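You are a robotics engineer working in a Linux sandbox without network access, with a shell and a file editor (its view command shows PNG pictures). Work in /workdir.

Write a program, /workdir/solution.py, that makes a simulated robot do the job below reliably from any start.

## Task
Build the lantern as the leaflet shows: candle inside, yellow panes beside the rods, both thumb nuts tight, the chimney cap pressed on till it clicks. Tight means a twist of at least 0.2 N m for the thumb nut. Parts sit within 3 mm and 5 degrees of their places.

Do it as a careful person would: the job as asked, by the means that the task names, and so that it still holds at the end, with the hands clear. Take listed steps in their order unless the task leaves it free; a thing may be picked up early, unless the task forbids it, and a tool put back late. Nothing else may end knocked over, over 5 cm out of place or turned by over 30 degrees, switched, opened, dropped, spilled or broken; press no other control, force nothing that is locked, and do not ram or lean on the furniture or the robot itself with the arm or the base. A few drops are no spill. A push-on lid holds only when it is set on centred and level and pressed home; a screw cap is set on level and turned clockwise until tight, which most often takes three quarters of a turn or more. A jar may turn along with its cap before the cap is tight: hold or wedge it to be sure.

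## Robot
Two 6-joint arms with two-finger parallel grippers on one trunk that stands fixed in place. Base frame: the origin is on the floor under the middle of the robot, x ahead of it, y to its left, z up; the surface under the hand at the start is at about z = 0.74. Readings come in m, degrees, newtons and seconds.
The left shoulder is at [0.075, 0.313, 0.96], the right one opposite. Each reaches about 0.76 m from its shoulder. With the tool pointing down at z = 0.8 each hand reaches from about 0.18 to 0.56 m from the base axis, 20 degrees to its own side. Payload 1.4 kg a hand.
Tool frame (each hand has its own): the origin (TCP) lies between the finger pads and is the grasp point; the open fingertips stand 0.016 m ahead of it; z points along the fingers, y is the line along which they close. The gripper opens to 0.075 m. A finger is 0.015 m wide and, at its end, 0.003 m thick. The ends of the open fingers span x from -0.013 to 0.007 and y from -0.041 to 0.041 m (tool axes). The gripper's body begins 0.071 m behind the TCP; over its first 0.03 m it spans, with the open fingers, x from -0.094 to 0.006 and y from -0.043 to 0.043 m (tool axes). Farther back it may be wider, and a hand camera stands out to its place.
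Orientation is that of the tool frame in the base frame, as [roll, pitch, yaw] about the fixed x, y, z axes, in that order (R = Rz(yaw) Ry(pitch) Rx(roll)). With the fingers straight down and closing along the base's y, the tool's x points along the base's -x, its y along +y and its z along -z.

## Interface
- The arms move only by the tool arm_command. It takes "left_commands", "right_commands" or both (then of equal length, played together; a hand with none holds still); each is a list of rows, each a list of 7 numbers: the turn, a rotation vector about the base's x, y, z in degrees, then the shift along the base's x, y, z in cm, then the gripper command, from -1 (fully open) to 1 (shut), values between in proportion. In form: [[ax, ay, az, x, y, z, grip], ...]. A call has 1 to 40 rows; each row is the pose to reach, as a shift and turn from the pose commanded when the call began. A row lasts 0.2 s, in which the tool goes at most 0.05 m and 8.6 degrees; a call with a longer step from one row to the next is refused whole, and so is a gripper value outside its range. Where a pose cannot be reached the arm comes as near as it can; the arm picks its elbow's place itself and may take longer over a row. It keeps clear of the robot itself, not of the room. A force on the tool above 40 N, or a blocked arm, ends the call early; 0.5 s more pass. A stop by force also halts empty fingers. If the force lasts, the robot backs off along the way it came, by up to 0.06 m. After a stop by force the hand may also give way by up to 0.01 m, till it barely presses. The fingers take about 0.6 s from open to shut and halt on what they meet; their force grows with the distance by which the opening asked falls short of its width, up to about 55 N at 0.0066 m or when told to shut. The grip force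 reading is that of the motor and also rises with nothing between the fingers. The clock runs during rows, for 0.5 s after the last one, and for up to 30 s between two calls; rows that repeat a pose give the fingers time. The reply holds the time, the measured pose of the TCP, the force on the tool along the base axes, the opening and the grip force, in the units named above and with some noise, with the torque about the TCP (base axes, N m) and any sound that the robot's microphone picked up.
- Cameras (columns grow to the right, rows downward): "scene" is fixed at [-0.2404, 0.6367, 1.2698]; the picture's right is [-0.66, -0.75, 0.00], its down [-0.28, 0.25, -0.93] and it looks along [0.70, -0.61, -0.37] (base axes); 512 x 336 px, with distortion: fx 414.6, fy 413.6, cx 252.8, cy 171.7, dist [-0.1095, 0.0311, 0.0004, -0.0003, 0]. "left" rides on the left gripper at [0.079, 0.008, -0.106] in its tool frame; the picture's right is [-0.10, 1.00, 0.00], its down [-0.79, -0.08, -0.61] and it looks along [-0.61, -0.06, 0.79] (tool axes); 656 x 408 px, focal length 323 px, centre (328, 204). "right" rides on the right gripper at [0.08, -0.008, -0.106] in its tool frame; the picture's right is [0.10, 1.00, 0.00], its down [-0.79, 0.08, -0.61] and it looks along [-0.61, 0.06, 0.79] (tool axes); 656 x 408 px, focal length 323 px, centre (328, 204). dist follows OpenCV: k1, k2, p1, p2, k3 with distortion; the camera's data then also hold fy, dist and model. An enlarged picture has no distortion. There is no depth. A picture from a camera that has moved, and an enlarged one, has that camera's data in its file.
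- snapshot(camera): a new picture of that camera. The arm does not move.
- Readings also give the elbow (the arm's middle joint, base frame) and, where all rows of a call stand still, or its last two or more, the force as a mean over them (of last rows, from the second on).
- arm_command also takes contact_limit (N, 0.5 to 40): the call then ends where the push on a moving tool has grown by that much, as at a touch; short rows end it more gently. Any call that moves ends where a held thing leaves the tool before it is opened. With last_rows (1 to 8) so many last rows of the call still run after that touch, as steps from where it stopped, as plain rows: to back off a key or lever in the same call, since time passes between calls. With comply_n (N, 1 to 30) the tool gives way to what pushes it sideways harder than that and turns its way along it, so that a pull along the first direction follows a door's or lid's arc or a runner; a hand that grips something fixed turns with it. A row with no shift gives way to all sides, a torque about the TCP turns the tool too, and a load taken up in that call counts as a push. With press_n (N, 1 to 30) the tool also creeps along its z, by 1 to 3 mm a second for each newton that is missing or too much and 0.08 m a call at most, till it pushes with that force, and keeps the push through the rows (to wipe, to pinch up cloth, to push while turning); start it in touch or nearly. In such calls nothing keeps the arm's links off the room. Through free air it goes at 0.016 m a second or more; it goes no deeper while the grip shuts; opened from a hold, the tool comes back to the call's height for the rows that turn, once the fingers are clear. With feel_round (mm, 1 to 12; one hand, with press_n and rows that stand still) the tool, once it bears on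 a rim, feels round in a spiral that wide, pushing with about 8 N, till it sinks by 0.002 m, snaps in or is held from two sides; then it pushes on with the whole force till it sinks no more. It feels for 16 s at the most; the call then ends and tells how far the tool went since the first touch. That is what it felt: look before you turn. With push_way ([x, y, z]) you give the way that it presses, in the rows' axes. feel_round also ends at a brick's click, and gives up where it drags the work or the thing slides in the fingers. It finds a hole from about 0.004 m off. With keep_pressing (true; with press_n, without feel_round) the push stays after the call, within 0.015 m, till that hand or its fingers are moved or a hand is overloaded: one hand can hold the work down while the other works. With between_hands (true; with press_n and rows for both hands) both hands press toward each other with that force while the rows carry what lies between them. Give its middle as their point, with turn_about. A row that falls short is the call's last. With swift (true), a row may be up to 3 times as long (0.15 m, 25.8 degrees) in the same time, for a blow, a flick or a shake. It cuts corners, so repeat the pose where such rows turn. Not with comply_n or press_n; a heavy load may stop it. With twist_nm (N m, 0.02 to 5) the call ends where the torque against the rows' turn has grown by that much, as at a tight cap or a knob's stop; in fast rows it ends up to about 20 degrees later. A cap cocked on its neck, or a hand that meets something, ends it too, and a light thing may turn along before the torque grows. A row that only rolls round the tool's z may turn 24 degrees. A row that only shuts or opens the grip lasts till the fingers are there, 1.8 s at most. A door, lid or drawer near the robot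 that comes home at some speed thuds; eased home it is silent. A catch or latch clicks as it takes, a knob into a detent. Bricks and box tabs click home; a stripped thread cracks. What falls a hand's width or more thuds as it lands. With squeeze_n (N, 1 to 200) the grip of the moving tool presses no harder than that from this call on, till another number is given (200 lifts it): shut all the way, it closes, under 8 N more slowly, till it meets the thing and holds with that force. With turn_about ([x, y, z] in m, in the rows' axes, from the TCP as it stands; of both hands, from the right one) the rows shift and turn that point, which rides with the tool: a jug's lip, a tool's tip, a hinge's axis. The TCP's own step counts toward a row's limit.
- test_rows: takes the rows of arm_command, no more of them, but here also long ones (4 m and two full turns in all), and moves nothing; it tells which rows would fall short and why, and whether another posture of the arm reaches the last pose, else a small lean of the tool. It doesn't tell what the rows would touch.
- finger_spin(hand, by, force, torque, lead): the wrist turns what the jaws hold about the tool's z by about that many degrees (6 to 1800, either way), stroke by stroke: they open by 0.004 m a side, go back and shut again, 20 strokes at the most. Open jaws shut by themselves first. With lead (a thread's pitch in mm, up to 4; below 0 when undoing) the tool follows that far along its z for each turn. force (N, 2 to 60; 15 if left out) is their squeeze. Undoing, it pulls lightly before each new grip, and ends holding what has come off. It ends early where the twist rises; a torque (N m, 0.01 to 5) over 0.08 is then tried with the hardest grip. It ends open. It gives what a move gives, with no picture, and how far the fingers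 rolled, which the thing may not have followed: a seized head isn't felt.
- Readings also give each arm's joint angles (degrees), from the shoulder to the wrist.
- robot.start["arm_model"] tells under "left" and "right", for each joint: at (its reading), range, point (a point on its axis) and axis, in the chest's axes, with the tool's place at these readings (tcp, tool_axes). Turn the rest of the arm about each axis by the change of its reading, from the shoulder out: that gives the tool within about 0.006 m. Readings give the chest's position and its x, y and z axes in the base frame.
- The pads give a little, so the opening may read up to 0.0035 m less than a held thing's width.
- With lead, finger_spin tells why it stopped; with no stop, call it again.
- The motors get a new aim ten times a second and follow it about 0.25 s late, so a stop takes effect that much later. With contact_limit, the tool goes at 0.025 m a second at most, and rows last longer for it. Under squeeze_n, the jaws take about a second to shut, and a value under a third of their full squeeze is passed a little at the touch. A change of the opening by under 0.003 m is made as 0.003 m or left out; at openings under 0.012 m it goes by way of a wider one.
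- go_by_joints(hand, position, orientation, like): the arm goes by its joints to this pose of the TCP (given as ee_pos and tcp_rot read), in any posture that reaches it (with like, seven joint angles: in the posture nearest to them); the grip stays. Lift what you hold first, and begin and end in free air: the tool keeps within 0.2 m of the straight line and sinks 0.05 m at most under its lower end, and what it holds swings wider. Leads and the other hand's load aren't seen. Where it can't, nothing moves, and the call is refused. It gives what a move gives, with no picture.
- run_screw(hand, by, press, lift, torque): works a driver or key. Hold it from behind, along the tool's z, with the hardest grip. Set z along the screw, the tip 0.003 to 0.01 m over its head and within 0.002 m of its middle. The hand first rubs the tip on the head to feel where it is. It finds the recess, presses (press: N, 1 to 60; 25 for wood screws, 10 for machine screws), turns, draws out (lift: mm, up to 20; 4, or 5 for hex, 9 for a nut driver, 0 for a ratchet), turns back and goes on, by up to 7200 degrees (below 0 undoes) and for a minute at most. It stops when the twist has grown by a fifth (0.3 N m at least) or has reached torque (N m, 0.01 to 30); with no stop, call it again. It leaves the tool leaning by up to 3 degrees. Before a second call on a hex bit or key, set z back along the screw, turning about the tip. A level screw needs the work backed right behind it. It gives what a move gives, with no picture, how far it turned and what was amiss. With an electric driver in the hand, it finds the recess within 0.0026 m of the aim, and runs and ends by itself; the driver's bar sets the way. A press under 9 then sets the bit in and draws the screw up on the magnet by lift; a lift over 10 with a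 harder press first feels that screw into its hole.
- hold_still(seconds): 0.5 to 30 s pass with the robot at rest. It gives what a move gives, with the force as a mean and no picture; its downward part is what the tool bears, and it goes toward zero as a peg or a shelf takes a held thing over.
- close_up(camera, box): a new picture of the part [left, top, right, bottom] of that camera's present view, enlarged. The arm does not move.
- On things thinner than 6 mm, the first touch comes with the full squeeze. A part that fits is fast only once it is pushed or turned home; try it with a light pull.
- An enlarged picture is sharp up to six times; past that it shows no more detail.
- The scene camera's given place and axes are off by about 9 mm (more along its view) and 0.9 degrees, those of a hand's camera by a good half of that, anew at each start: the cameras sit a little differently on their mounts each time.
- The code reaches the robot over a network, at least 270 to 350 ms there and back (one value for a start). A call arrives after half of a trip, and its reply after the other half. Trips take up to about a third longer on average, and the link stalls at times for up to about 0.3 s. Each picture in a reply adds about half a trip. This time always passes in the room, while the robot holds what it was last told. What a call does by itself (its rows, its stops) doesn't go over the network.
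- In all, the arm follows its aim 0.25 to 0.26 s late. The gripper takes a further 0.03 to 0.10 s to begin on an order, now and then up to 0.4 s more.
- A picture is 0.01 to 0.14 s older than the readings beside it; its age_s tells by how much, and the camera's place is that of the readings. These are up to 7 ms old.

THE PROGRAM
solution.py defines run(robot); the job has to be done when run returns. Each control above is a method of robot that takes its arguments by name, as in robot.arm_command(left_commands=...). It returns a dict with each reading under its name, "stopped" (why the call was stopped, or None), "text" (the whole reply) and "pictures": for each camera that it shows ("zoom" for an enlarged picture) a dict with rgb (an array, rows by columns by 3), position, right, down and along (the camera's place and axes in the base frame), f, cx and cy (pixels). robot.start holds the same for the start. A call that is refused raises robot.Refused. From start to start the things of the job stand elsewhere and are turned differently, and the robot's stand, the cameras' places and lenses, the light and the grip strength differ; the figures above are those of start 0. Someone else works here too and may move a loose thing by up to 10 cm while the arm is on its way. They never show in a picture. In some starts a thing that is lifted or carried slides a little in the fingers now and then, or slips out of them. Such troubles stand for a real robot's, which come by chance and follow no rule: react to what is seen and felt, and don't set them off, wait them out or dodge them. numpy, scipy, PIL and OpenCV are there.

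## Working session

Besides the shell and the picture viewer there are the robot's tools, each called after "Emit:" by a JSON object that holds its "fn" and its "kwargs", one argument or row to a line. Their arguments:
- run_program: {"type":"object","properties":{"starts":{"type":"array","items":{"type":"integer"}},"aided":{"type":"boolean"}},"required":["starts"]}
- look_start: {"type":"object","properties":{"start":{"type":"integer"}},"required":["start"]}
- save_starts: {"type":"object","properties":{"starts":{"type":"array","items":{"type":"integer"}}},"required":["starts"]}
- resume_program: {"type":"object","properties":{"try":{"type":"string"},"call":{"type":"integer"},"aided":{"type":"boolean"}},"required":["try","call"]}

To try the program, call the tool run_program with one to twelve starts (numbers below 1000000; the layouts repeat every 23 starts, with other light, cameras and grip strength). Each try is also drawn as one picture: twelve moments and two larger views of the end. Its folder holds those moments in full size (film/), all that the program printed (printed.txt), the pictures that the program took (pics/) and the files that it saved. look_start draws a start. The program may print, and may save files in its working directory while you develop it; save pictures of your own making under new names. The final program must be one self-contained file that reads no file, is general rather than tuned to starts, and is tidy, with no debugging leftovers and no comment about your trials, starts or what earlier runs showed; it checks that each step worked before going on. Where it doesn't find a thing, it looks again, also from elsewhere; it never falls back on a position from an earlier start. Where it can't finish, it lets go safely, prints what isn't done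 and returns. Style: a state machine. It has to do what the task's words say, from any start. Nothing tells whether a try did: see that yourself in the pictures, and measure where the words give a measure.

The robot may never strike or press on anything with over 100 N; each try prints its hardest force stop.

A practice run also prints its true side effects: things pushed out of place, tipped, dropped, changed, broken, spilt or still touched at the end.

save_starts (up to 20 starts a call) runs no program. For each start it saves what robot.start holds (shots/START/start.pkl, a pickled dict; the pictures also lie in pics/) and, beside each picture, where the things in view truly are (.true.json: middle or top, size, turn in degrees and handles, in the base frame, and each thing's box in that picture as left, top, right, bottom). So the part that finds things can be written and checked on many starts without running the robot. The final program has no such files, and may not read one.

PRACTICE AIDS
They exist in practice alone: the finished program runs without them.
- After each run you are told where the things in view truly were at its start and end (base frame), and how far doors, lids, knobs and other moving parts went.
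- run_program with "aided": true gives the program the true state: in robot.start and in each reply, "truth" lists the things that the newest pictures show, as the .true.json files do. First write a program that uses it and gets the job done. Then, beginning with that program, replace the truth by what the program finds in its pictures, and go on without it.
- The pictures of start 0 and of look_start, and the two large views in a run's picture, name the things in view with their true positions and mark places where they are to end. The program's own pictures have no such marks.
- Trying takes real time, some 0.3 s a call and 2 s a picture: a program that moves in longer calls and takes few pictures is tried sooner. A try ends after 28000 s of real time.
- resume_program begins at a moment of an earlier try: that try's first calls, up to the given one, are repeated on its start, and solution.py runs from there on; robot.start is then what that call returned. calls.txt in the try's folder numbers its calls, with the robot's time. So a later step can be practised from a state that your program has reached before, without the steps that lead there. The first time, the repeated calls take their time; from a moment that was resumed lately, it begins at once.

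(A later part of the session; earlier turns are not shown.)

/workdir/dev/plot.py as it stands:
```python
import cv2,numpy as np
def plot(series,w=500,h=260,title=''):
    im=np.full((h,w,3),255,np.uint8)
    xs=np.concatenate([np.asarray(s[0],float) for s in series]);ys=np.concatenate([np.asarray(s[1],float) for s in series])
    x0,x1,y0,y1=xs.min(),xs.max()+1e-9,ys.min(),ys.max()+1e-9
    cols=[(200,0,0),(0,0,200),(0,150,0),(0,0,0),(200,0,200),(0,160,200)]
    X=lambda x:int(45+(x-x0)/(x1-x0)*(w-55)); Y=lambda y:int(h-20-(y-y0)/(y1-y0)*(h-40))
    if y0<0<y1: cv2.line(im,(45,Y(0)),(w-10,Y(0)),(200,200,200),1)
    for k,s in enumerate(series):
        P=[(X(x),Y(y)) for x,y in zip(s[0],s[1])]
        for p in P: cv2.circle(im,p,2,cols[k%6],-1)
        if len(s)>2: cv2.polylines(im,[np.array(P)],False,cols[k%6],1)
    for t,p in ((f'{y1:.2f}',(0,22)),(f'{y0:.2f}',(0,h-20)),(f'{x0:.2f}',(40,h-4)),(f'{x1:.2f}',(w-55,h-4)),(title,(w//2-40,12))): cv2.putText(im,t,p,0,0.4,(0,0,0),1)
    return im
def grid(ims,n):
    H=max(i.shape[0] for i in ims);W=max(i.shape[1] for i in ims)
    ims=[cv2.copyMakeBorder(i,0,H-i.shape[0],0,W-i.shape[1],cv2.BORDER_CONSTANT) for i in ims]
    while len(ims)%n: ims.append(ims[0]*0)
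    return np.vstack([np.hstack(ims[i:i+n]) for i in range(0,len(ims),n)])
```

```bash
cd /workdir && cat src/55_arm* src/60_workplace*
```

```text
# ---------------------------------------------------------------- the arms


class Trouble(Exception):
    """A step went wrong in a way that another attempt may put right."""


def read_tool(reply, hand):
    R = Rotation.from_euler("xyz", reply[f"{hand}_tcp_rot"], degrees=True).as_matrix()
    return pose(reply[f"{hand}_ee_pos"], R)


def read_camera(data):
    axes = np.column_stack([data["right"], data["down"], data["along"]])
    return pose(data["position"], Rotation.from_matrix(axes).as_matrix())


class Arm:
    """One arm. Its joints are springs with friction: forces are made by aiming past the wanted
    angles, and a fading shake frees the joints where the tool has to stand exactly."""

    SHAKE = vec(1, 1, -1, 1, 1, 1)
    FADE = (1, -0.85, 0.7, -0.6, 0.5, -0.4, 0.3, -0.2, 0.1, 0)
    OPEN = 75 * MM

    def __init__(self, robot, hand, calibration):
        self.robot, self.hand, self.calibration = robot, hand, calibration
        self.held, self.grip = None, -1.0
        self.read(robot.start)
        self.take_stock()

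    def read(self, reply):
        self.q = backward(self.hand, read_tool(reply, self.hand))
        self.opening = reply[f"{self.hand}_opening"]

    def take_stock(self):
        """Go on from the measured pose."""
        self.goal, self.commanded = self.q, forward(self.hand, self.q)

    @property
    def pose(self):
        return self.calibration.tool(self.hand, self.q)

    @property
    def aimed(self):
        """The pose that the tool was last sent to."""
        return self.calibration.tool(self.hand, self.goal)

    @property
    def camera(self):
        return self.calibration.camera(self.hand, self.q)

    @property
    def shape(self):
        return hand_shape(self.opening, True)

    def joints(self, T):
        return self.calibration.joints(self.hand, T)

    def room(self, T):
        return joint_room(self.joints(T))

    def aim(self, q, push=(0, 0, 0), at=(0, 0, 0)):
        """The pose to command so that at the angles q the tool bears its load and pushes."""
        torques = joint_torques(self.hand, q, push, at)
        if self.held:
            centre = apply(self.held.local, self.held.shape.middle)
            torques += joint_torques(self.hand, q, Z * self.held.kind.weight, centre)
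        return forward(self.hand, np.clip(q + torques / JOINT_SPRING, JOINT_LOW, JOINT_HIGH))

    def send(self, aims, **options):
        """Command these poses, one or more rows for each."""
        poses = [self.commanded]
        for aim in aims:
            last, step = poses[-1], step_between(poses[-1], aim)
            count = int(max(length(step[:3]) / 0.045, length(step[3:]) / 7.5)) + 1
            poses += [between(last, aim, (k + 1) / count) for k in range(count)]
        poses.pop(0)
        while poses:
            rows, start = [], self.commanded
            while poses and len(rows) < 40 and not (rows and length(rows[-1][:3]) > 90):
                self.commanded = poses.pop(0)
                rotation = turn_of(self.commanded[:3, :3] @ start[:3, :3].T)
                shift = 100 * (origin(self.commanded) - origin(start))
                rows.append([*map(float, rotation), *map(float, shift), float(self.grip)])
            reply = self.robot.arm_command(**{f"{self.hand}_commands": rows}, **options)
            self.read(reply)
            if reply["stopped"] or any("out of reach" in key for key in reply):
                self.take_stock()
                raise Trouble(f"the {self.hand} arm stopped: {reply['stopped'] or 'out of reach'}")

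    def play(self, joints, push=(0, 0, 0), at=(0, 0, 0), **options):
        self.goal = joints[-1]
        self.send([self.aim(q, push, at) for q in joints], **options)

    def line(self, T, stride, start=None):
        """Joint angles along a straight line, a stride apart."""
        start = self.aimed if start is None else start
        step = step_between(start, T)
        count = int(max(length(step[:3]), length(step[3:]) * 4 * MM) / stride) + 1
        return [self.joints(between(start, T, (k + 1) / count)) for k in range(count)]

    def move(self, T, stride=15 * MM, **options):
        self.play(self.line(T, stride), **options)

    def settle(self, lead_in, size=1.0):
        """Go along the joint angles and come to rest exactly on the last; for free air only."""
        q = lead_in[-1]
        self.play([*lead_in, *(q + size * f * self.SHAKE for f in self.FADE)])
        miss = self.q - q
        trust = np.clip(np.abs(miss).max() / 0.3 - 0.3, 0.2, 1)
        self.commanded = forward(self.hand, backward(self.hand, self.commanded) + trust * miss)
        return length(origin(self.pose) - origin(self.aimed))

    def set_fingers(self, opening, **options):
        self.grip = float(np.clip(1 - 2 * opening / self.OPEN, -1, 1))
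        self.play([self.goal], **options)
# ---------------------------------------------------------------- the workplace


class Thing:
    """A part or a fixture; it rides on its parent, which may be another thing or an arm."""

    def __init__(self, kind, T, parent=None):
        self.kind, self.shape = kind, kind.shape
        self.parent, self.local, self.fitted = parent, T, False

    @property
    def pose(self):
        return self.local if self.parent is None else self.parent.pose @ self.local

    @property
    def centre(self):
        return apply(self.pose, self.shape.middle)

    def put(self, T, parent=None):
        self.local, self.parent = T if parent is None else inverse(parent.pose) @ T, parent


class Workplace:
    """The two arms and the things that are known to be around them; plans moves between them."""

    MARGIN = 22 * MM
    CLEAR_SIGHT = 20.0

    def __init__(self, robot):
        self.robot = robot
        self.calibration = Calibration({
            hand: inverse(read_tool(robot.start, hand)) @ read_camera(robot.start["pictures"][hand])
            for hand in ROOTS})
        self.left, self.right = self.arms = [Arm(robot, hand, self.calibration) for hand in ROOTS]
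        self.things = []

    def other(self, arm):
        return self.right if arm is self.left else self.left

    def named(self, name):
        return [thing for thing in self.things if thing.kind.name == name]

    @property
    def base(self):
        return self.named("base")[0]

    def obstacles(self, *ignored):
        return [Blocker(PLATFORM, np.eye(4), 0),
                *(Blocker(thing.shape, thing.pose, 0) for thing in self.things if thing not in ignored)]

    def other_hand(self, arm):
        other = self.other(arm)
        return Blocker(other.shape, other.pose, 30 * MM)

    def gap(self, bodies, T, obstacles, limit=MARGIN):
        """How far bodies (shape and pose on the tool) stay from everything, the tool being at T."""
        gap = limit
        for shape, local in bodies:
            place = T @ local
            gap = min(gap, apply(place, shape.corners)[:, 2].min() - TABLE)
            for other in obstacles:
                reach = max(gap, 1 * MM) + other.margin
                gap = min(gap, gap_between(shape, place, other.shape, other.pose, reach) - other.margin)
        return gap

    @staticmethod
    def bodies(arm):
        return [(arm.shape, np.eye(4))] + ([(arm.held.shape, arm.held.local)] if arm.held else [])

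    def route(self, arm, goal):
        """Joint angles that take the tool to the goal, as high over things as is needed."""
        bodies, obstacles = self.bodies(arm), [*self.obstacles(arm.held), self.other_hand(arm)]
        ends = [arm.aimed, goal]
        end_gaps = [self.gap(bodies, T, obstacles) - 3 * MM for T in ends]
        if end_gaps[1] < -3 * MM:
            return None

        def free(q):
            T = self.calibration.tool(arm.hand, q)
            needed = min(self.MARGIN, *(gap + 0.15 * length(origin(T) - origin(end))
                                        for gap, end in zip(end_gaps, ends)))
            return joint_room(q) > 0 and self.gap(bodies, T, obstacles) > needed - 0.1 * MM

        low = min(T[2, 3] for T in ends)
        for height, inward in [(0, 0), *itertools.product(np.arange(low + 0.03, 1.13, 0.03), (0, 0.07))]:
            up, down = (self.raised(arm, T, height, inward) for T in ends)
            first, last = arm.joints(up), arm.joints(down)
            count = int(np.abs((last - first) / (4, 4, 4, 5, 6, 7)).max()) + 1
            path = [*arm.line(up, 22 * MM), *np.linspace(first, last, count + 1)[1:],
                    *arm.line(ends[1], 22 * MM, down)]
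            path = path if height else path[1:-1]
            if all(free(q) for q in path[::2]) and all(free(q) for q in path[1::2]):
                return path
        return None

    @staticmethod
    def raised(arm, T, height, inward):
        """The pose T lifted to a height and drawn toward the shoulder, as far as reach demands."""
        T = shifted(T, Z * max(0, height - T[2, 3]))
        back = unit(level(ROOTS[arm.hand] - origin(T)))
        if arm.room(shifted(T, back * inward)) > 2:
            T = shifted(T, back * inward)
        for _ in range(12):
            if not height or arm.joints(T)[2] > JOINT_LOW[2] + 2:
                break
            T = shifted(T, back * 10 * MM)
        return T

    def travel(self, arm, T, exact=False, ask_way=True):
        path = self.route(arm, T)
        if path is None and ask_way:
            self.park(self.other(arm))
            path = self.route(arm, T)
        if path is None:
            raise Trouble(f"no free way for the {arm.hand} arm")
        if exact:
            arm.settle(path)
        else:
            arm.play(path)

    def park(self, arm):
        T = pose((0.29, ROOTS[arm.hand][1], 1.04), tool_axes(0, 20))
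        if length(origin(T) - origin(arm.aimed)) > 20 * MM:
            self.travel(arm, T, ask_way=False)

    def vantage(self, arm, subject, points, distance, elevation, azimuth=None, tried=(), others=()):
        """A pose of the tool from which its camera shows the points, unlike the views tried."""
        target, mount = points.mean(0), self.calibration.mount(arm.hand)
        if azimuth is None:
            azimuth = heading(target - ROOTS[arm.hand])
        options = []
        for turned_by, steep, stretch in itertools.product(
                range(-120, 121, 15), range(24, 90, 8), (0.8, 1, 1.2, 1.45, 1.75)):
            sight = toward(azimuth + turned_by, -steep)
            cost = (turned_by / 35) ** 2 + ((steep - elevation) / 16) ** 2 + (math.log(stretch) / 0.3) ** 2
            cost += sum(8 * math.exp((sight @ old - 1) / 0.06) for old in tried)
            options.append((cost, azimuth + turned_by, steep, target - sight * distance * stretch))
        bodies, obstacles = self.bodies(arm), [*self.obstacles(arm.held), *others]
        blockers = [*self.blockers(arm, subject)[1:], *(other._replace(margin=0) for other in others)]
        best, least = None, math.inf
        for cost, yaw, steep, eye in sorted(options, key=lambda option: option[0]):
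            if cost >= least:
                break
            R = tool_axes(yaw, 90 - steep - self.CLEAR_SIGHT)
            T = pose(eye - R @ origin(mount), R)
            if arm.room(T) > 5 and self.gap(bodies, T, obstacles, 0.03) > 0.029:
                cost += 12 * hidden(eye, points, blockers).mean()
                if cost < least:
                    best, least = T, cost
        if best is None:
            raise Trouble(f"no place for the {arm.hand} arm to look from")
        return best

    def blockers(self, arm, subject):
        """What may hide the subject's things from an arm's camera."""
        other = self.other(arm)
        return [Blocker(other.shape, other.pose, 6 * MM),
                *(Blocker(thing.shape, thing.pose, 1 * MM) for thing in self.things
                  if thing not in subject and thing.shape is not BOARD)]

    def look(self, arm, points=None, most=4.0):
        """A picture from the arm's camera, enlarged as far as the points stay in it."""
        if points is None:
            data = self.robot.snapshot(camera=arm.hand)["pictures"][arm.hand]
        else:
            box = zoom_box(self.robot.start["pictures"][arm.hand], arm.camera, points, most)
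            data = self.robot.close_up(camera=arm.hand, box=box)["pictures"]["zoom"]
        given = self.calibration.given_mounts[arm.hand]
        arm.q = backward(arm.hand, read_camera(data) @ inverse(given))
        picture = Picture(data, arm.camera)
        picture.mask_out(hand_shape(arm.opening), arm.pose, picture.f / 60)
        picture.tag = (arm.hand, self.robot.calls, arm.q)  #DBG
        return picture


def zoom_box(lens, place, points, most):
    size = vec(*np.shape(lens["rgb"])[1::-1])
    seen = apply(inverse(place), points)
    pixels = seen[:, :2] / np.maximum(seen[:, 2:], 0.02) * lens["f"] + (lens["cx"], lens["cy"])
    low, high = np.clip(pixels.min(0) - 14, 0, size), np.clip(pixels.max(0) + 14, 0, size)
    half = size / 2 * np.clip(((high - low) / size).max(), 1 / most, 0.98)
    middle = np.clip((low + high) / 2, half, size - half)
    return [float(v) for v in (*(middle - half), *(middle + half))]
```

```bash
cd /workdir && cat src/65_finding* dev/build.py dev/tail.py dev/p1.py dev/base.py dev/v.py
```

```text
# ---------------------------------------------------------------- finding things

REGION = vec(0.14, -0.62), vec(0.72, 0.6)
# Places from which a hand looks round: x, y, heading and tilt.
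LOOKOUTS = {"left": [(0.28, 0.24, -8, 27), (0.29, 0.16, -20, 14), (0.29, 0.36, 5, 18), (0.24, 0.2, -30, 0)],
            "right": [(0.28, -0.17, 5, 26), (0.3, -0.16, 5, 13), (0.3, -0.34, 0, 18), (0.24, -0.2, 30, 0)]}


def attitudes(kind, step):
    """The ways in which a part may lie."""
    spins = np.arange(0, kind.spin or 1, step)
    found = [turn(Z * spin) for spin in spins]
    for lean in kind.leans[1:]:
        headings = np.arange(0, 1 if lean == 180 else 360, step if lean > 45 else 2 * step)
        found += [turn(Z * way) @ turn(Y * lean) for way in headings]
    return found


def spots_of(kind, picture, within):
    """Spots in the patches of a part's colour that a picture shows within a mask."""
    height, least = TABLE + min(kind.shape.extent[2], 0.03), min(0.2 * kind.shape.radius ** 2, 3e-4)
    mask = (picture.colours[kind.colours[0]] & within).astype(np.uint8)
    mask = cv2.morphologyEx(mask, cv2.MORPH_OPEN, np.ones((3, 3), np.uint8))
    labels = cv2.connectedComponents(mask)[1]
    v, u = np.nonzero(labels)
    spots, labels = picture.at_height(np.column_stack([u, v]), height), labels[v, u]
    areas = picture.local(spots)[:, 2] ** 3 / (picture.eye[2] - height) / picture.f ** 2
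    inside = ((spots[:, :2] > REGION[0]) & (spots[:, :2] < REGION[1])).all(1)
    found = []
    for label in np.nonzero(np.bincount(labels, areas * inside) > least)[0]:
        patch, area = spots[inside & (labels == label)], areas[inside & (labels == label)]
        cells = ((patch - patch.min(0)) // 0.065).astype(int) @ (1, 100, 0)
        found += [patch[cells == cell].mean(0) for cell in np.unique(cells)
                  if area[cells == cell].sum() > least]
    return found


class Finder(Workplace):
    """Finds things in the pictures of the hand cameras and keeps the calibration up to date."""

    def see_fingers(self, arm):
        given, shape = self.calibration.given_mounts[arm.hand], hand_shape(arm.opening)
        data = self.robot.snapshot(camera=arm.hand)["pictures"][arm.hand]
        picture = Picture(data, given, 0.05 * MM)
        guesses = [pose(Z * depth * MM) for depth in (-12, -4, 4, 12)]
        start = best_first(search(picture, shape, guesses, 40, 4, keep_height=False))[0][1]
        fit = fit_edges([picture], shape, np.eye(4), spread(5 * MM, 0.35), [start], (20, 12, 6, 3))
        note("fingers", [picture], shape, fit)  #DBG
        if fit.share > 0.8:
            self.calibration.see_fingers(arm.hand, inverse(given) @ fit.pose, fit.info)
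        return fit.share > 0.8

    def look_round(self, arm, number):
        """Go to a lookout and take a picture."""
        x, y, yaw, tilt = LOOKOUTS[arm.hand][number]
        T = pose((x, y, 1.0 + 0.002 * tilt), tool_axes(yaw, tilt))
        if length(step_between(arm.aimed, T) * (100, 100, 100, 1, 1, 1)) > 2:
            self.travel(arm, T)
        picture = self.look(arm)
        picture.blockers = self.blockers(arm, ())
        return picture

    def floor(self, spot):
        """The height of what lies under a spot."""
        for name, top in (("base", 24), ("board", 10), ("rack", 10)):
            for thing in self.named(name):
                if (np.abs(apply(inverse(thing.pose), spot)[:2]) < thing.shape.extent[:2]).all():
                    return TABLE + top * MM
        return TABLE

    def resting(self, picture, shape, R, spot):
        """The pose of a part that is turned by R, rests on what is under it and is seen at a spot."""
        corners = (shape.corners - shape.middle) @ R.T
        foot = corners[corners[:, 2] < corners[:, 2].min() + 0.3 * MM].mean(0)
        pixel = picture.pixels(spot)
        spot = picture.at_height(pixel, TABLE + 5 * MM - foot[2])
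        spot = picture.at_height(pixel, self.floor(spot + foot) - foot[2])
        return pose(spot - R @ shape.middle, R)

    def doubt(self, arm, T, shift, angle):
        """The covariance of a thing's seen pose, with so much doubt of its own."""
        return self.calibration.doubt(arm.hand, arm.q, T) + spread(shift, angle)

    def find_large(self, arm, picture, kind, shape):
        """The best fit of one of the large, upright things in a picture."""
        guesses, within = [], picture.unclaimed()
        for spot in spots_of(kind, picture, within):
            place = vec(*spot[:2], self.floor(spot))
            guesses += [pose(place, R) for R in attitudes(kind, 10)]
        found = best_first(search(picture, shape, guesses, 54, 3))[:30]
        found = best_first([(score * picture.coloured(shape, T, kind.colours, within), T)
                            for score, T in found])
        best = None
        for _, T in found[:4]:
            doubt = self.doubt(arm, T, vec(12, 12, 3) * MM, vec(1, 1, 5))
            fit = locate(picture, shape, T, doubt, rounds=2)
            if picture.coloured(shape, fit.pose, kind.colours, within) > 0.55 and fit.count > 40:
                best = max(best or fit, fit, key=lambda f: f.share)
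                if best.share > 0.88:
                    break
        note(f"large {kind.name}", [picture], shape, best)  #DBG
        return best if best and best.share > 0.6 else None

    def frame(self):
        """The base with what stands firmly on it: the things, and their joint shape."""
        things = [self.base, *(thing for thing in self.things
                               if thing.fitted and thing.kind.name in ("post", "roof"))]
        shape = Shape()
        for thing in things:
            shape.add(thing.shape, thing.local)
        return things, shape

    def anchor(self, arm, picture):
        """Place a picture by the base that it shows, and learn from the difference."""
        things, shape = self.frame()
        picture.blockers, picture.slack = self.blockers(arm, things), 0.1 * MM
        doubt = self.doubt(arm, self.base.pose, 0, 0)
        fit = locate(picture, shape, self.base.pose, doubt, rounds=5)
        good = fit.share > 0.78 and fit.count > 60
        note("anchor", [picture], shape, fit, step_between(self.base.pose, fit.pose), Quiet((self.base.pose, doubt)))  #DBG
        if good:
            seen = inverse(picture.place) @ fit.pose
            self.calibration.see_base(arm.hand, arm.q, seen, fit.info)
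            picture.place = self.base.pose @ inverse(seen)
        picture.slack = 0.25 * MM if good else 1.5 * MM
        return good

    def lookouts(self, first):
        """Pictures from one lookout after the other, those of the given arm first."""
        for arm in (first, self.other(first)):
            for number in range(len(LOOKOUTS[arm.hand])):
                yield arm, self.look_round(arm, number)

    def forget(self, thing):
        """Drop a thing and what rides on it from the known things; gives them all."""
        gone = [other for other in self.things if thing in (other, other.parent)]
        self.things = [other for other in self.things if other not in gone]
        return gone

    def find_base(self):
        if not self.named("base"):
            self.things.append(Thing(KINDS["base"], np.eye(4), self.calibration))
        base, shape = self.base, self.frame()[1]
        gone = self.forget(base)
        try:
            for arm, picture in self.lookouts(self.right):
                fit = self.find_large(arm, picture, base.kind, shape)
                if fit and fit.share > 0.75:
                    x, y, z = picture.at_height(picture.pixels(origin(fit.pose)), TABLE)
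                    before = yaw_of(base.pose)
                    self.calibration.place_base(flat_pose(x, y, z, before + wrap(yaw_of(fit.pose) - before, 180)))
                    break
            else:
                raise Trouble("the base is nowhere to be seen")
        finally:
            self.things += gone
        self.anchor(arm, picture)

    def view_base(self, arm, swing_by, elevation):
        things, shape = self.frame()
        points = apply(self.base.pose, shape.corners)
        azimuth = heading(self.base.centre - ROOTS[arm.hand]) + swing_by
        self.travel(arm, self.vantage(arm, things, points, 0.3, elevation, azimuth))
        return self.anchor(arm, self.look(arm, points, 2))

    def find_fixture(self, first, kind, shape):
        """The pose of a large thing, or None."""
        for arm, picture in self.lookouts(first):
            fit = self.find_large(arm, picture, kind, shape)
            if fit and fit.share > 0.75:
                return fit.pose
        return None

    def two_views(self, arm, spot, radius, tried):
        points = spot + radius * np.vstack([np.eye(3), -np.eye(3)]) * (0.4, 0.4, 0.1) + Z * 5 * MM
        pictures = []
        for elevation in (54, 36):
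            self.travel(arm, self.vantage(arm, (), points, 0.24, elevation, tried=tried))
            picture = self.look(arm, spot + 2.5 * (points - spot), 3.5)
            picture.blockers = self.blockers(arm, ())
            pictures.append(picture)
            tried.append(unit(spot - picture.eye))
        return pictures

    def candidates(self, picture, kinds):
        """Where small parts of these kinds may be, likeliest first."""
        within, found = picture.unclaimed(), []
        for kind in kinds:
            for spot in spots_of(kind, picture, within):
                guesses = [self.resting(picture, kind.shape, R, spot) for R in attitudes(kind, 30)]
                reach = 0.8 * kind.shape.radius * picture.f / length(spot - picture.eye)
                for score, T in best_first(search(picture, kind.shape, guesses, reach, 1))[:3]:
                    score *= picture.coloured(kind.shape, T, kind.colours, within)
                    found.append((score, apply(T, kind.shape.middle)))
        spots = []
        for score, spot in best_first(found):
            if score > 0.03 and all(length(spot - other) > 25 * MM for _, other in spots):
                spots.append((score, spot))
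        return [spot for _, spot in spots]

    def identify(self, pictures, kinds, spot):
        """The part that two views of a spot show: its kind and its fit."""
        tried = []
        for kind in kinds:
            shape, turns, found = kind.shape, attitudes(kind, 15), []
            for picture in pictures:
                guesses = [self.resting(picture, shape, R, spot) for R in turns]
                pixels_per_metre = picture.f / length(spot - picture.eye)
                scale = int(np.clip(shape.radius * pixels_per_metre / 20, 2, 4))
                found.append(search(picture, shape, guesses, 0.025 * pixels_per_metre, scale))
            ranked = best_first([(sum(score for score, _ in views), [T for _, T in views])
                                 for views in zip(*found)])
            for lean in kind.leans:
                for _, starts in [entry for entry in ranked if abs(lean_of(entry[1][0]) - lean) < 1][:2]:
                    doubt = spread(6 * MM, vec(1, 1, 8) * (10 if lean % 180 else 1))
                    fit = fit_edges(pictures, shape, between(*starts, 0.5), doubt, starts, (12, 8, 5, 3))
                    coloured = max(picture.coloured(shape, fit.pose, kind.colours, picture.clear > 0)
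                                   for picture in pictures)
                    tried.append((fit.share * min(1, 2 * coloured) + 0.03 * (lean == 0), kind, fit))
        score, kind, fit = best_first(tried)[0]
        note(f"identify {kind.name}", pictures, kind.shape, fit, Quiet((spot,)), [(round(s, 2), k.name, round(lean_of(f.pose))) for s, k, f in best_first(tried)[:5]])  #DBG
        return score, kind, fit.pose

    def examine(self, spot, kinds):
        """Look closely at a spot; gives the part that lies there, or None."""
        arm, tried = min(self.arms, key=lambda a: length(spot - ROOTS[a.hand])), []
        for _ in range(2):
            pictures = self.two_views(arm, spot, max(kind.shape.radius for kind in kinds) + 15 * MM, tried)
            score, kind, T = self.identify(pictures, kinds, spot)
            if score > 0.76:
                return Thing(kind, squared(kind, wick_up(pictures, T) if kind.shape is CANDLE else T))
            if score < 0.6:
                break
            spot = apply(T, kind.shape.middle)
        return None

    def find_small(self, wanted):
        """Look for parts, given as a list of names with one entry for each, till all are found."""
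        wanted, examined = list(wanted), []
        for _, picture in self.lookouts(self.left if "post" in wanted else self.right):
            for colour in ("brass", "white", "red"):
                kinds = [KINDS[name] for name in sorted(set(wanted)) if KINDS[name].colours[0] == colour]
                count = sum(KINDS[name] in kinds for name in wanted)
                spots = [spot for spot in self.candidates(picture, kinds)
                         if sum(length(spot - old) < 20 * MM for old in examined) < 2]
                for spot in spots[:count]:
                    if any(length(spot - thing.centre) < 20 * MM for thing in self.things):
                        continue
                    examined.append(spot)
                    thing = self.examine(spot, kinds)
                    if thing and thing.kind.name in wanted and not any(
                            length(thing.centre - other.centre) < 12 * MM for other in self.things):
                        wanted.remove(thing.kind.name)
                        self.things.append(thing)
                        say("found", thing.kind.name, thing.pose)  #DBG
            if not wanted:
                return
        raise Trouble(f"not to be seen: {', '.join(wanted)}")


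def squared(kind, T):
    """The same pose of a round part, but with its y axis level."""
    axis = T[:3, 2]
    if kind.spin or abs(axis[2]) > 0.9999:
        return T
    across = unit(np.cross(Z, axis))
    return pose(origin(T), np.column_stack([np.cross(across, axis), across, axis]))


def wick_up(pictures, T):
    """Of a candle's two poses, end for end, the one in which the pictures show its wick."""
    def evidence(P):
        wick = apply(P, [(0, 0, z * MM) for z in np.linspace(60.5, 65, 6)])
        seen = []
        for picture in pictures:
            pixels = picture.pixels(wick)
            shown = picture.shows(pixels) & ~hidden(picture.eye, wick, [*picture.blockers, Blocker(CANDLE, P, 0)])
            if shown.sum() > 3:
                size = int(3 * MM * picture.f / length(wick[0] - picture.eye)) | 1
                light = picture.tones[:, :, 0]
                around = cv2.morphologyEx(light, cv2.MORPH_CLOSE, np.ones((size, size)))
                thin = cv2.dilate(1 - (light + 0.01) / (around + 0.01), np.ones((size, size)))
                seen.append(np.median(sample(thin, pixels[shown][None])))
        return np.mean(seen) if seen else 0.3
    flipped = T @ pose(2 * CANDLE.middle, turn(Y * 180))
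    say("wick", evidence(T), evidence(flipped), T)  #DBG
    return max(T, flipped, key=evidence)
"""build.py [final] [key=value ...]: writes /workdir/solution.py"""
import glob,sys,json,re
src=''
for f in sorted(glob.glob('/workdir/src/*.py')): src+=('\n\n' if src else '')+open(f).read().rstrip('\n')+'\n'
args=dict(a.split('=',1) if '=' in a else (a,1) for a in sys.argv[1:])
if 'final' in args:
    src=''.join(l for l in src.splitlines(True) if '#DBG' not in l)
else:
    src+=open('/workdir/dev/tail.py').read().replace("json.load(open('/workdir/dev/config.json'))",repr(args))
    src+='\n'+open('/workdir/dev/'+args.get('main','main')+'.py').read()
compile(src,'solution.py','exec'); open('/workdir/solution.py','w').write(src); print(len(src.splitlines()),'lines')


# ---------------------------------------------------------------- development only
import pickle, os, json, time, sys, io
np.set_printoptions(precision=4, suppress=True, linewidth=200)
CONFIG = json.load(open('/workdir/dev/config.json'))
DEV = {}

class Wrap:
    def __init__(s, r):
        s.r, s.start, s.calls, s.Refused, s.truth, s.last = r, r.start, 0, r.Refused, r.start.get('truth'), r.start
        s.t = r.start.get('t', 0)
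    def __getattr__(s, name):
        if name.startswith('__'): raise AttributeError(name)
        def call(**kw):
            s.calls += 1
            rep = getattr(s.r, name)(**kw)
            if 't' in rep: s.t = rep['t']; s.last = rep
            if rep.get('truth'): s.truth = rep['truth']
            with open('replies.txt', 'a') as f:
                f.write(f"#{s.calls} {name} " + str({k: (len(v) if k.endswith('commands') else v) for k, v in kw.items()}) + ' ' + ' | '.join(
                    l for l in rep['text'].split('\n') if not any(w in l for w in ('elbow', 'chest', 'allow a turn'))) [:900] + '\n')
            return rep
        return call

class Quiet(tuple):
    def __str__(s): return ""

def fmt(v):
    if isinstance(v, np.ndarray) and v.shape == (4, 4): return f"[{(origin(v)*1e3).round(1)} yaw {yaw_of(v):.1f} lean {lean_of(v):.1f}]"
    if isinstance(v, np.ndarray) and v.shape == (6,): return str((v * [1e3, 1e3, 1e3, 1, 1, 1]).round(2))
    if isinstance(v, float): return f"{v:.4g}"
    return str(v)

def say(*a):
    r = DEV['robot']
    with open('trace.txt', 'a') as f: f.write(f"{r.calls} t{r.t:.0f} " + ' '.join(fmt(v) for v in a) + '\n')

class P(pickle.Pickler):
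    def persistent_id(s, o):
        if isinstance(o, Wrap): return 'robot'
        if isinstance(o, Kind): return 'kind:' + o.name
        if isinstance(o, (Shape, type)) or (callable(o) and getattr(o, '__module__', None) == __name__ and not hasattr(o, '__self__')):
            for k, v in globals().items():
                if v is o: return 'g:' + k
        return None
class U(pickle.Unpickler):
    def persistent_load(s, k):
        return DEV.get('robot') if k == 'robot' else KINDS[k[5:]] if k.startswith('kind:') else globals()[k[2:]]
def dump(o, f):
    with open(f, 'wb') as h: P(h).dump(o)
def load(f): return U(open(f, 'rb')).load()
Picture.__getstate__ = lambda s: dict(data=dict(rgb=cv2.imencode('.png', s.rgb)[1], f=s.f, cx=s.centre[0] + .5, cy=s.centre[1] + .5), place=s.place, slack=s.slack,
                                      blockers=s.blockers, clear=cv2.imencode('.png', s.clear)[1], tag=getattr(s, 'tag', None))
def _set(s, d):
    d['data']['rgb'] = cv2.imdecode(d['data']['rgb'], 1); s.__init__(d['data'], d['place'], d['slack'])
    s.blockers, s.clear, s.tag = d['blockers'], cv2.imdecode(d['clear'], 0), d['tag']
Picture.__setstate__ = _set
Shape.__getstate__ = lambda s: {k: getattr(s, k) for k in ('lines', 'circles', 'cones', 'solids', 'smooth')}
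Shape.smooth = False

def note(label, pictures, shape, fit, *more):
    if 'robot' not in DEV: return
    n = DEV['robot'].calls
    say(label, *((f"share {fit.share:.2f} n {fit.count}", fit.pose) if fit else ('none',)), *more)
    os.makedirs('dbg', exist_ok=True)
    dump((label, pictures, shape, fit, more, DEV['robot'].truth), f"dbg/{n:03d}_{label.replace(' ', '_')}.pkl")

def checkpoint(job, name):
    os.makedirs('ck', exist_ok=True)
    dump(job, f"ck/{DEV['robot'].calls}.pkl"); say('=====', name)

def truth(name): return [t for t in DEV['robot'].truth or [] if name in t['name']]
def run(robot):
    robot = DEV['robot'] = Wrap(robot); t0 = time.time()
    w = Finder(robot)
    try:
        for arm in w.arms: w.see_fingers(arm)
        w.park(w.left)
        w.find_base()
        for arm in (w.right, w.left):
            for sw, el in ((0, 50), (-40, 45), (40, 55), (0, 72)):
                w.view_base(arm, sw, el)
            w.park(arm)
        full = Shape().add(RACK, np.eye(4))
        for x in RACK_ROW: full.add(POST, pose(vec(x, -66, 10) * MM))
        rack = Thing(KINDS['rack'], w.find_fixture(w.left, KINDS['rack'], full)); w.things.append(rack)
        for x in RACK_ROW:
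            w.things.append(Thing(KINDS['post'], pose(vec(x, -66, 10) * MM), rack))
            w.things.append(Thing(KINDS['red pane' if x > 0 else 'yellow pane'], flat_pose(x * MM, 40 * MM, 10 * MM, 90), rack))
        for name in ('roof', 'board'):
            w.things.append(Thing(KINDS[name], w.find_fixture(w.right, KINDS[name], KINDS[name].shape)))
        w.find_small(['nut', 'nut', 'cap', 'candle'])
        checkpoint(w, 'surveyed')
    except Exception:
        import traceback; say(traceback.format_exc())
    print(' ' * 2500)
import glob,pickle,json,sys,os,time
for _f in sorted(glob.glob('/workdir/src/*.py')): exec(compile(open(_f).read(),_f,'exec'))
sys.path.insert(0,'/workdir/dev')
from plot import plot,grid
np.set_printoptions(precision=4,suppress=True,linewidth=200)
def campose(p): return pose(p['position'],Rotation.from_matrix(np.c_[p['right'],p['down'],p['along']]).as_matrix())
def loadpic(run,k):
    f=glob.glob(f'/workdir/runs/{run}/pics/{k:03d}_*.png')[0]
    d=json.load(open(f[:-4]+'.json')); d['rgb']=cv2.imread(f)[:,:,::-1].copy(); return d
def pic(run,k,slack=.002):
    d=loadpic(run,k); return Picture(d,campose(d),slack)
def draw(pic,items,sc=1,flip=True,txt='',sp=5):
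    im=cv2.resize(pic.rgb[:,:,::-1],None,fx=sc,fy=sc,interpolation=cv2.INTER_CUBIC if sc>=1 else cv2.INTER_AREA)
    cols=[(0,0,255),(255,0,255),(255,128,0),(255,255,255),(0,255,255)]
    for i,it in enumerate(items):
        shape,T=it[:2]; P,W=facing_edges(pic,shape,T,sp/min(sc,1))
        U=pic.pixels(apply(T,P))
        for u in U[pic.shows(U)]: 
            v=(u+0.5)*sc-0.5
            cv2.circle(im,(int(round(v[0]*16)),int(round(v[1]*16))),10,cols[i%5],-1,cv2.LINE_AA,4)
    if flip: im=im[::-1,::-1].copy()
    cv2.putText(im,txt,(3,14),0,0.5,(0,255,255),1)
    return im
def show(ims,n,f='a'): cv2.imwrite(f'/workdir/tmp/{f}.png',grid(ims,n))
def bundle(make,params,views,fixed=(),reaches=(10,6,4,3,2),prior=None,psd=1.0):
    """views: list of [[(picture,key,offset)],T,blockers]; make(key,**params) (mm); fits parameters and poses"""
    names=[k for k in params if k not in fixed]; p0=dict(params)
    for reach in reaches:
        cache={}
        def shp(key,k=None,e=0):
            if (key,k,e) not in cache: cache[key,k,e]=make(key,**({**params,k:params[k]+e} if k else params))
            return cache[key,k,e]
        data=[]
        for vi,(pics,T,others) in enumerate(views):
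            for pic,key in pics:
                sh=shp(key); eye=apply(inverse(T),pic.eye); sp=6*length(sh.middle-eye)/pic.f
                P,W=sh.samples(eye,sp); px,n=edge_pixels(pic,T,P,W)
                keep=pic.shows(px)&~sh.hides(eye,2*P-eye if sh.smooth else P,-0.12e-3)&(np.abs((W*unit(P-eye)).sum(1))<.985)
                for o in others:
                    bk=inverse(o.pose); keep&=~o.shape.hides(apply(bk,pic.eye),apply(bk@T,P),o.margin)
                if not keep.any(): continue
                px,n=px[keep],n[keep]; off,_=pic.edges_near(px,n,reach)
                off=np.take_along_axis(off,np.abs(off).argmin(1)[:,None],1)[:,0]
                m=EdgeMatch.__new__(EdgeMatch); m.picture,m.points,m.normals=pic,P[keep],n
                Jp=m.rates(T); Js=[]
                for k in names:
                    for e in (1e-4,-1e-4):
                        P2,_=shp(key,k,e).samples(eye,sp)
                        if len(P2)==len(P): break
                    Js.append(((pic.pixels(apply(T,P2[keep]))-px)*n).sum(1)/e if len(P2)==len(P) else 0*off)
                ok=np.abs(off)<1e3; data.append((vi,np.c_[Jp,np.array(Js).T][ok],off[ok]))
        nv=6*len(views); x=np.zeros(nv+len(names))
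        for it in range(8):
            H=np.diag(np.r_[np.tile(1/np.square(prior[1]) if prior else [1e4]*3+[0.1]*3,len(views)),[1/psd**2]*len(names)]); b=np.zeros(len(x))
            if prior: b[:nv]=np.diag(H)[:nv]*np.concatenate([step_between(v[1],t) for v,t in zip(views,prior[0])])
            R=[]
            for vi,J,r in data:
                ix=np.r_[6*vi:6*vi+6,nv:len(x)]; e=r-J@x[ix]; R.append(e)
                w=1/(1+(e/max(0.6,reach*0.25))**2)**2; H[np.ix_(ix,ix)]+=J.T@(J*w[:,None]); b[ix]+=J.T@(w*r)
            x=np.linalg.solve(H,b)
        for vi,v in enumerate(views): v[1]=nudged(v[1],x[6*vi:6*vi+6])
        for k,d in zip(names,x[nv:]): params[k]+=d
    sd=np.sqrt(np.diag(np.linalg.inv(H)))[nv:]
    print('median resid %.2f'%np.median(np.abs(np.concatenate(R))),' '.join(f'{k}={params[k]:.2f}({s:.2f})' for k,s in zip(names,sd)))
    return params
exec(compile(open('/workdir/dev/tail.py').read().replace("json.load(open('/workdir/dev/config.json'))","{}"),'tail','exec'))
def rundir(r):
    g=sorted(glob.glob(f'/workdir/runs/{r}*')); return g[-1]
"""v.py RUN ncols scale pattern... : draws saved fits"""
from base import *
ims=[]
for run in sys.argv[1].split(','):
  for d in sorted(glob.glob(f'/workdir/runs/{run}')):
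    for pat in sys.argv[4:]:
        for f in sorted(glob.glob(f'{d}/dbg/*{pat}*.pkl')):
            label,ps,shape,fit,more,tr=load(f)
            for p in ps:
                items=[(shape,fit.pose)] if fit else []
                ims.append(draw(p,items,float(sys.argv[3]),txt=d.split('start')[-1]+' '+os.path.basename(f)[:-4]+(f' {fit.share:.2f}' if fit else '')))
show(ims,int(sys.argv[2]))
```

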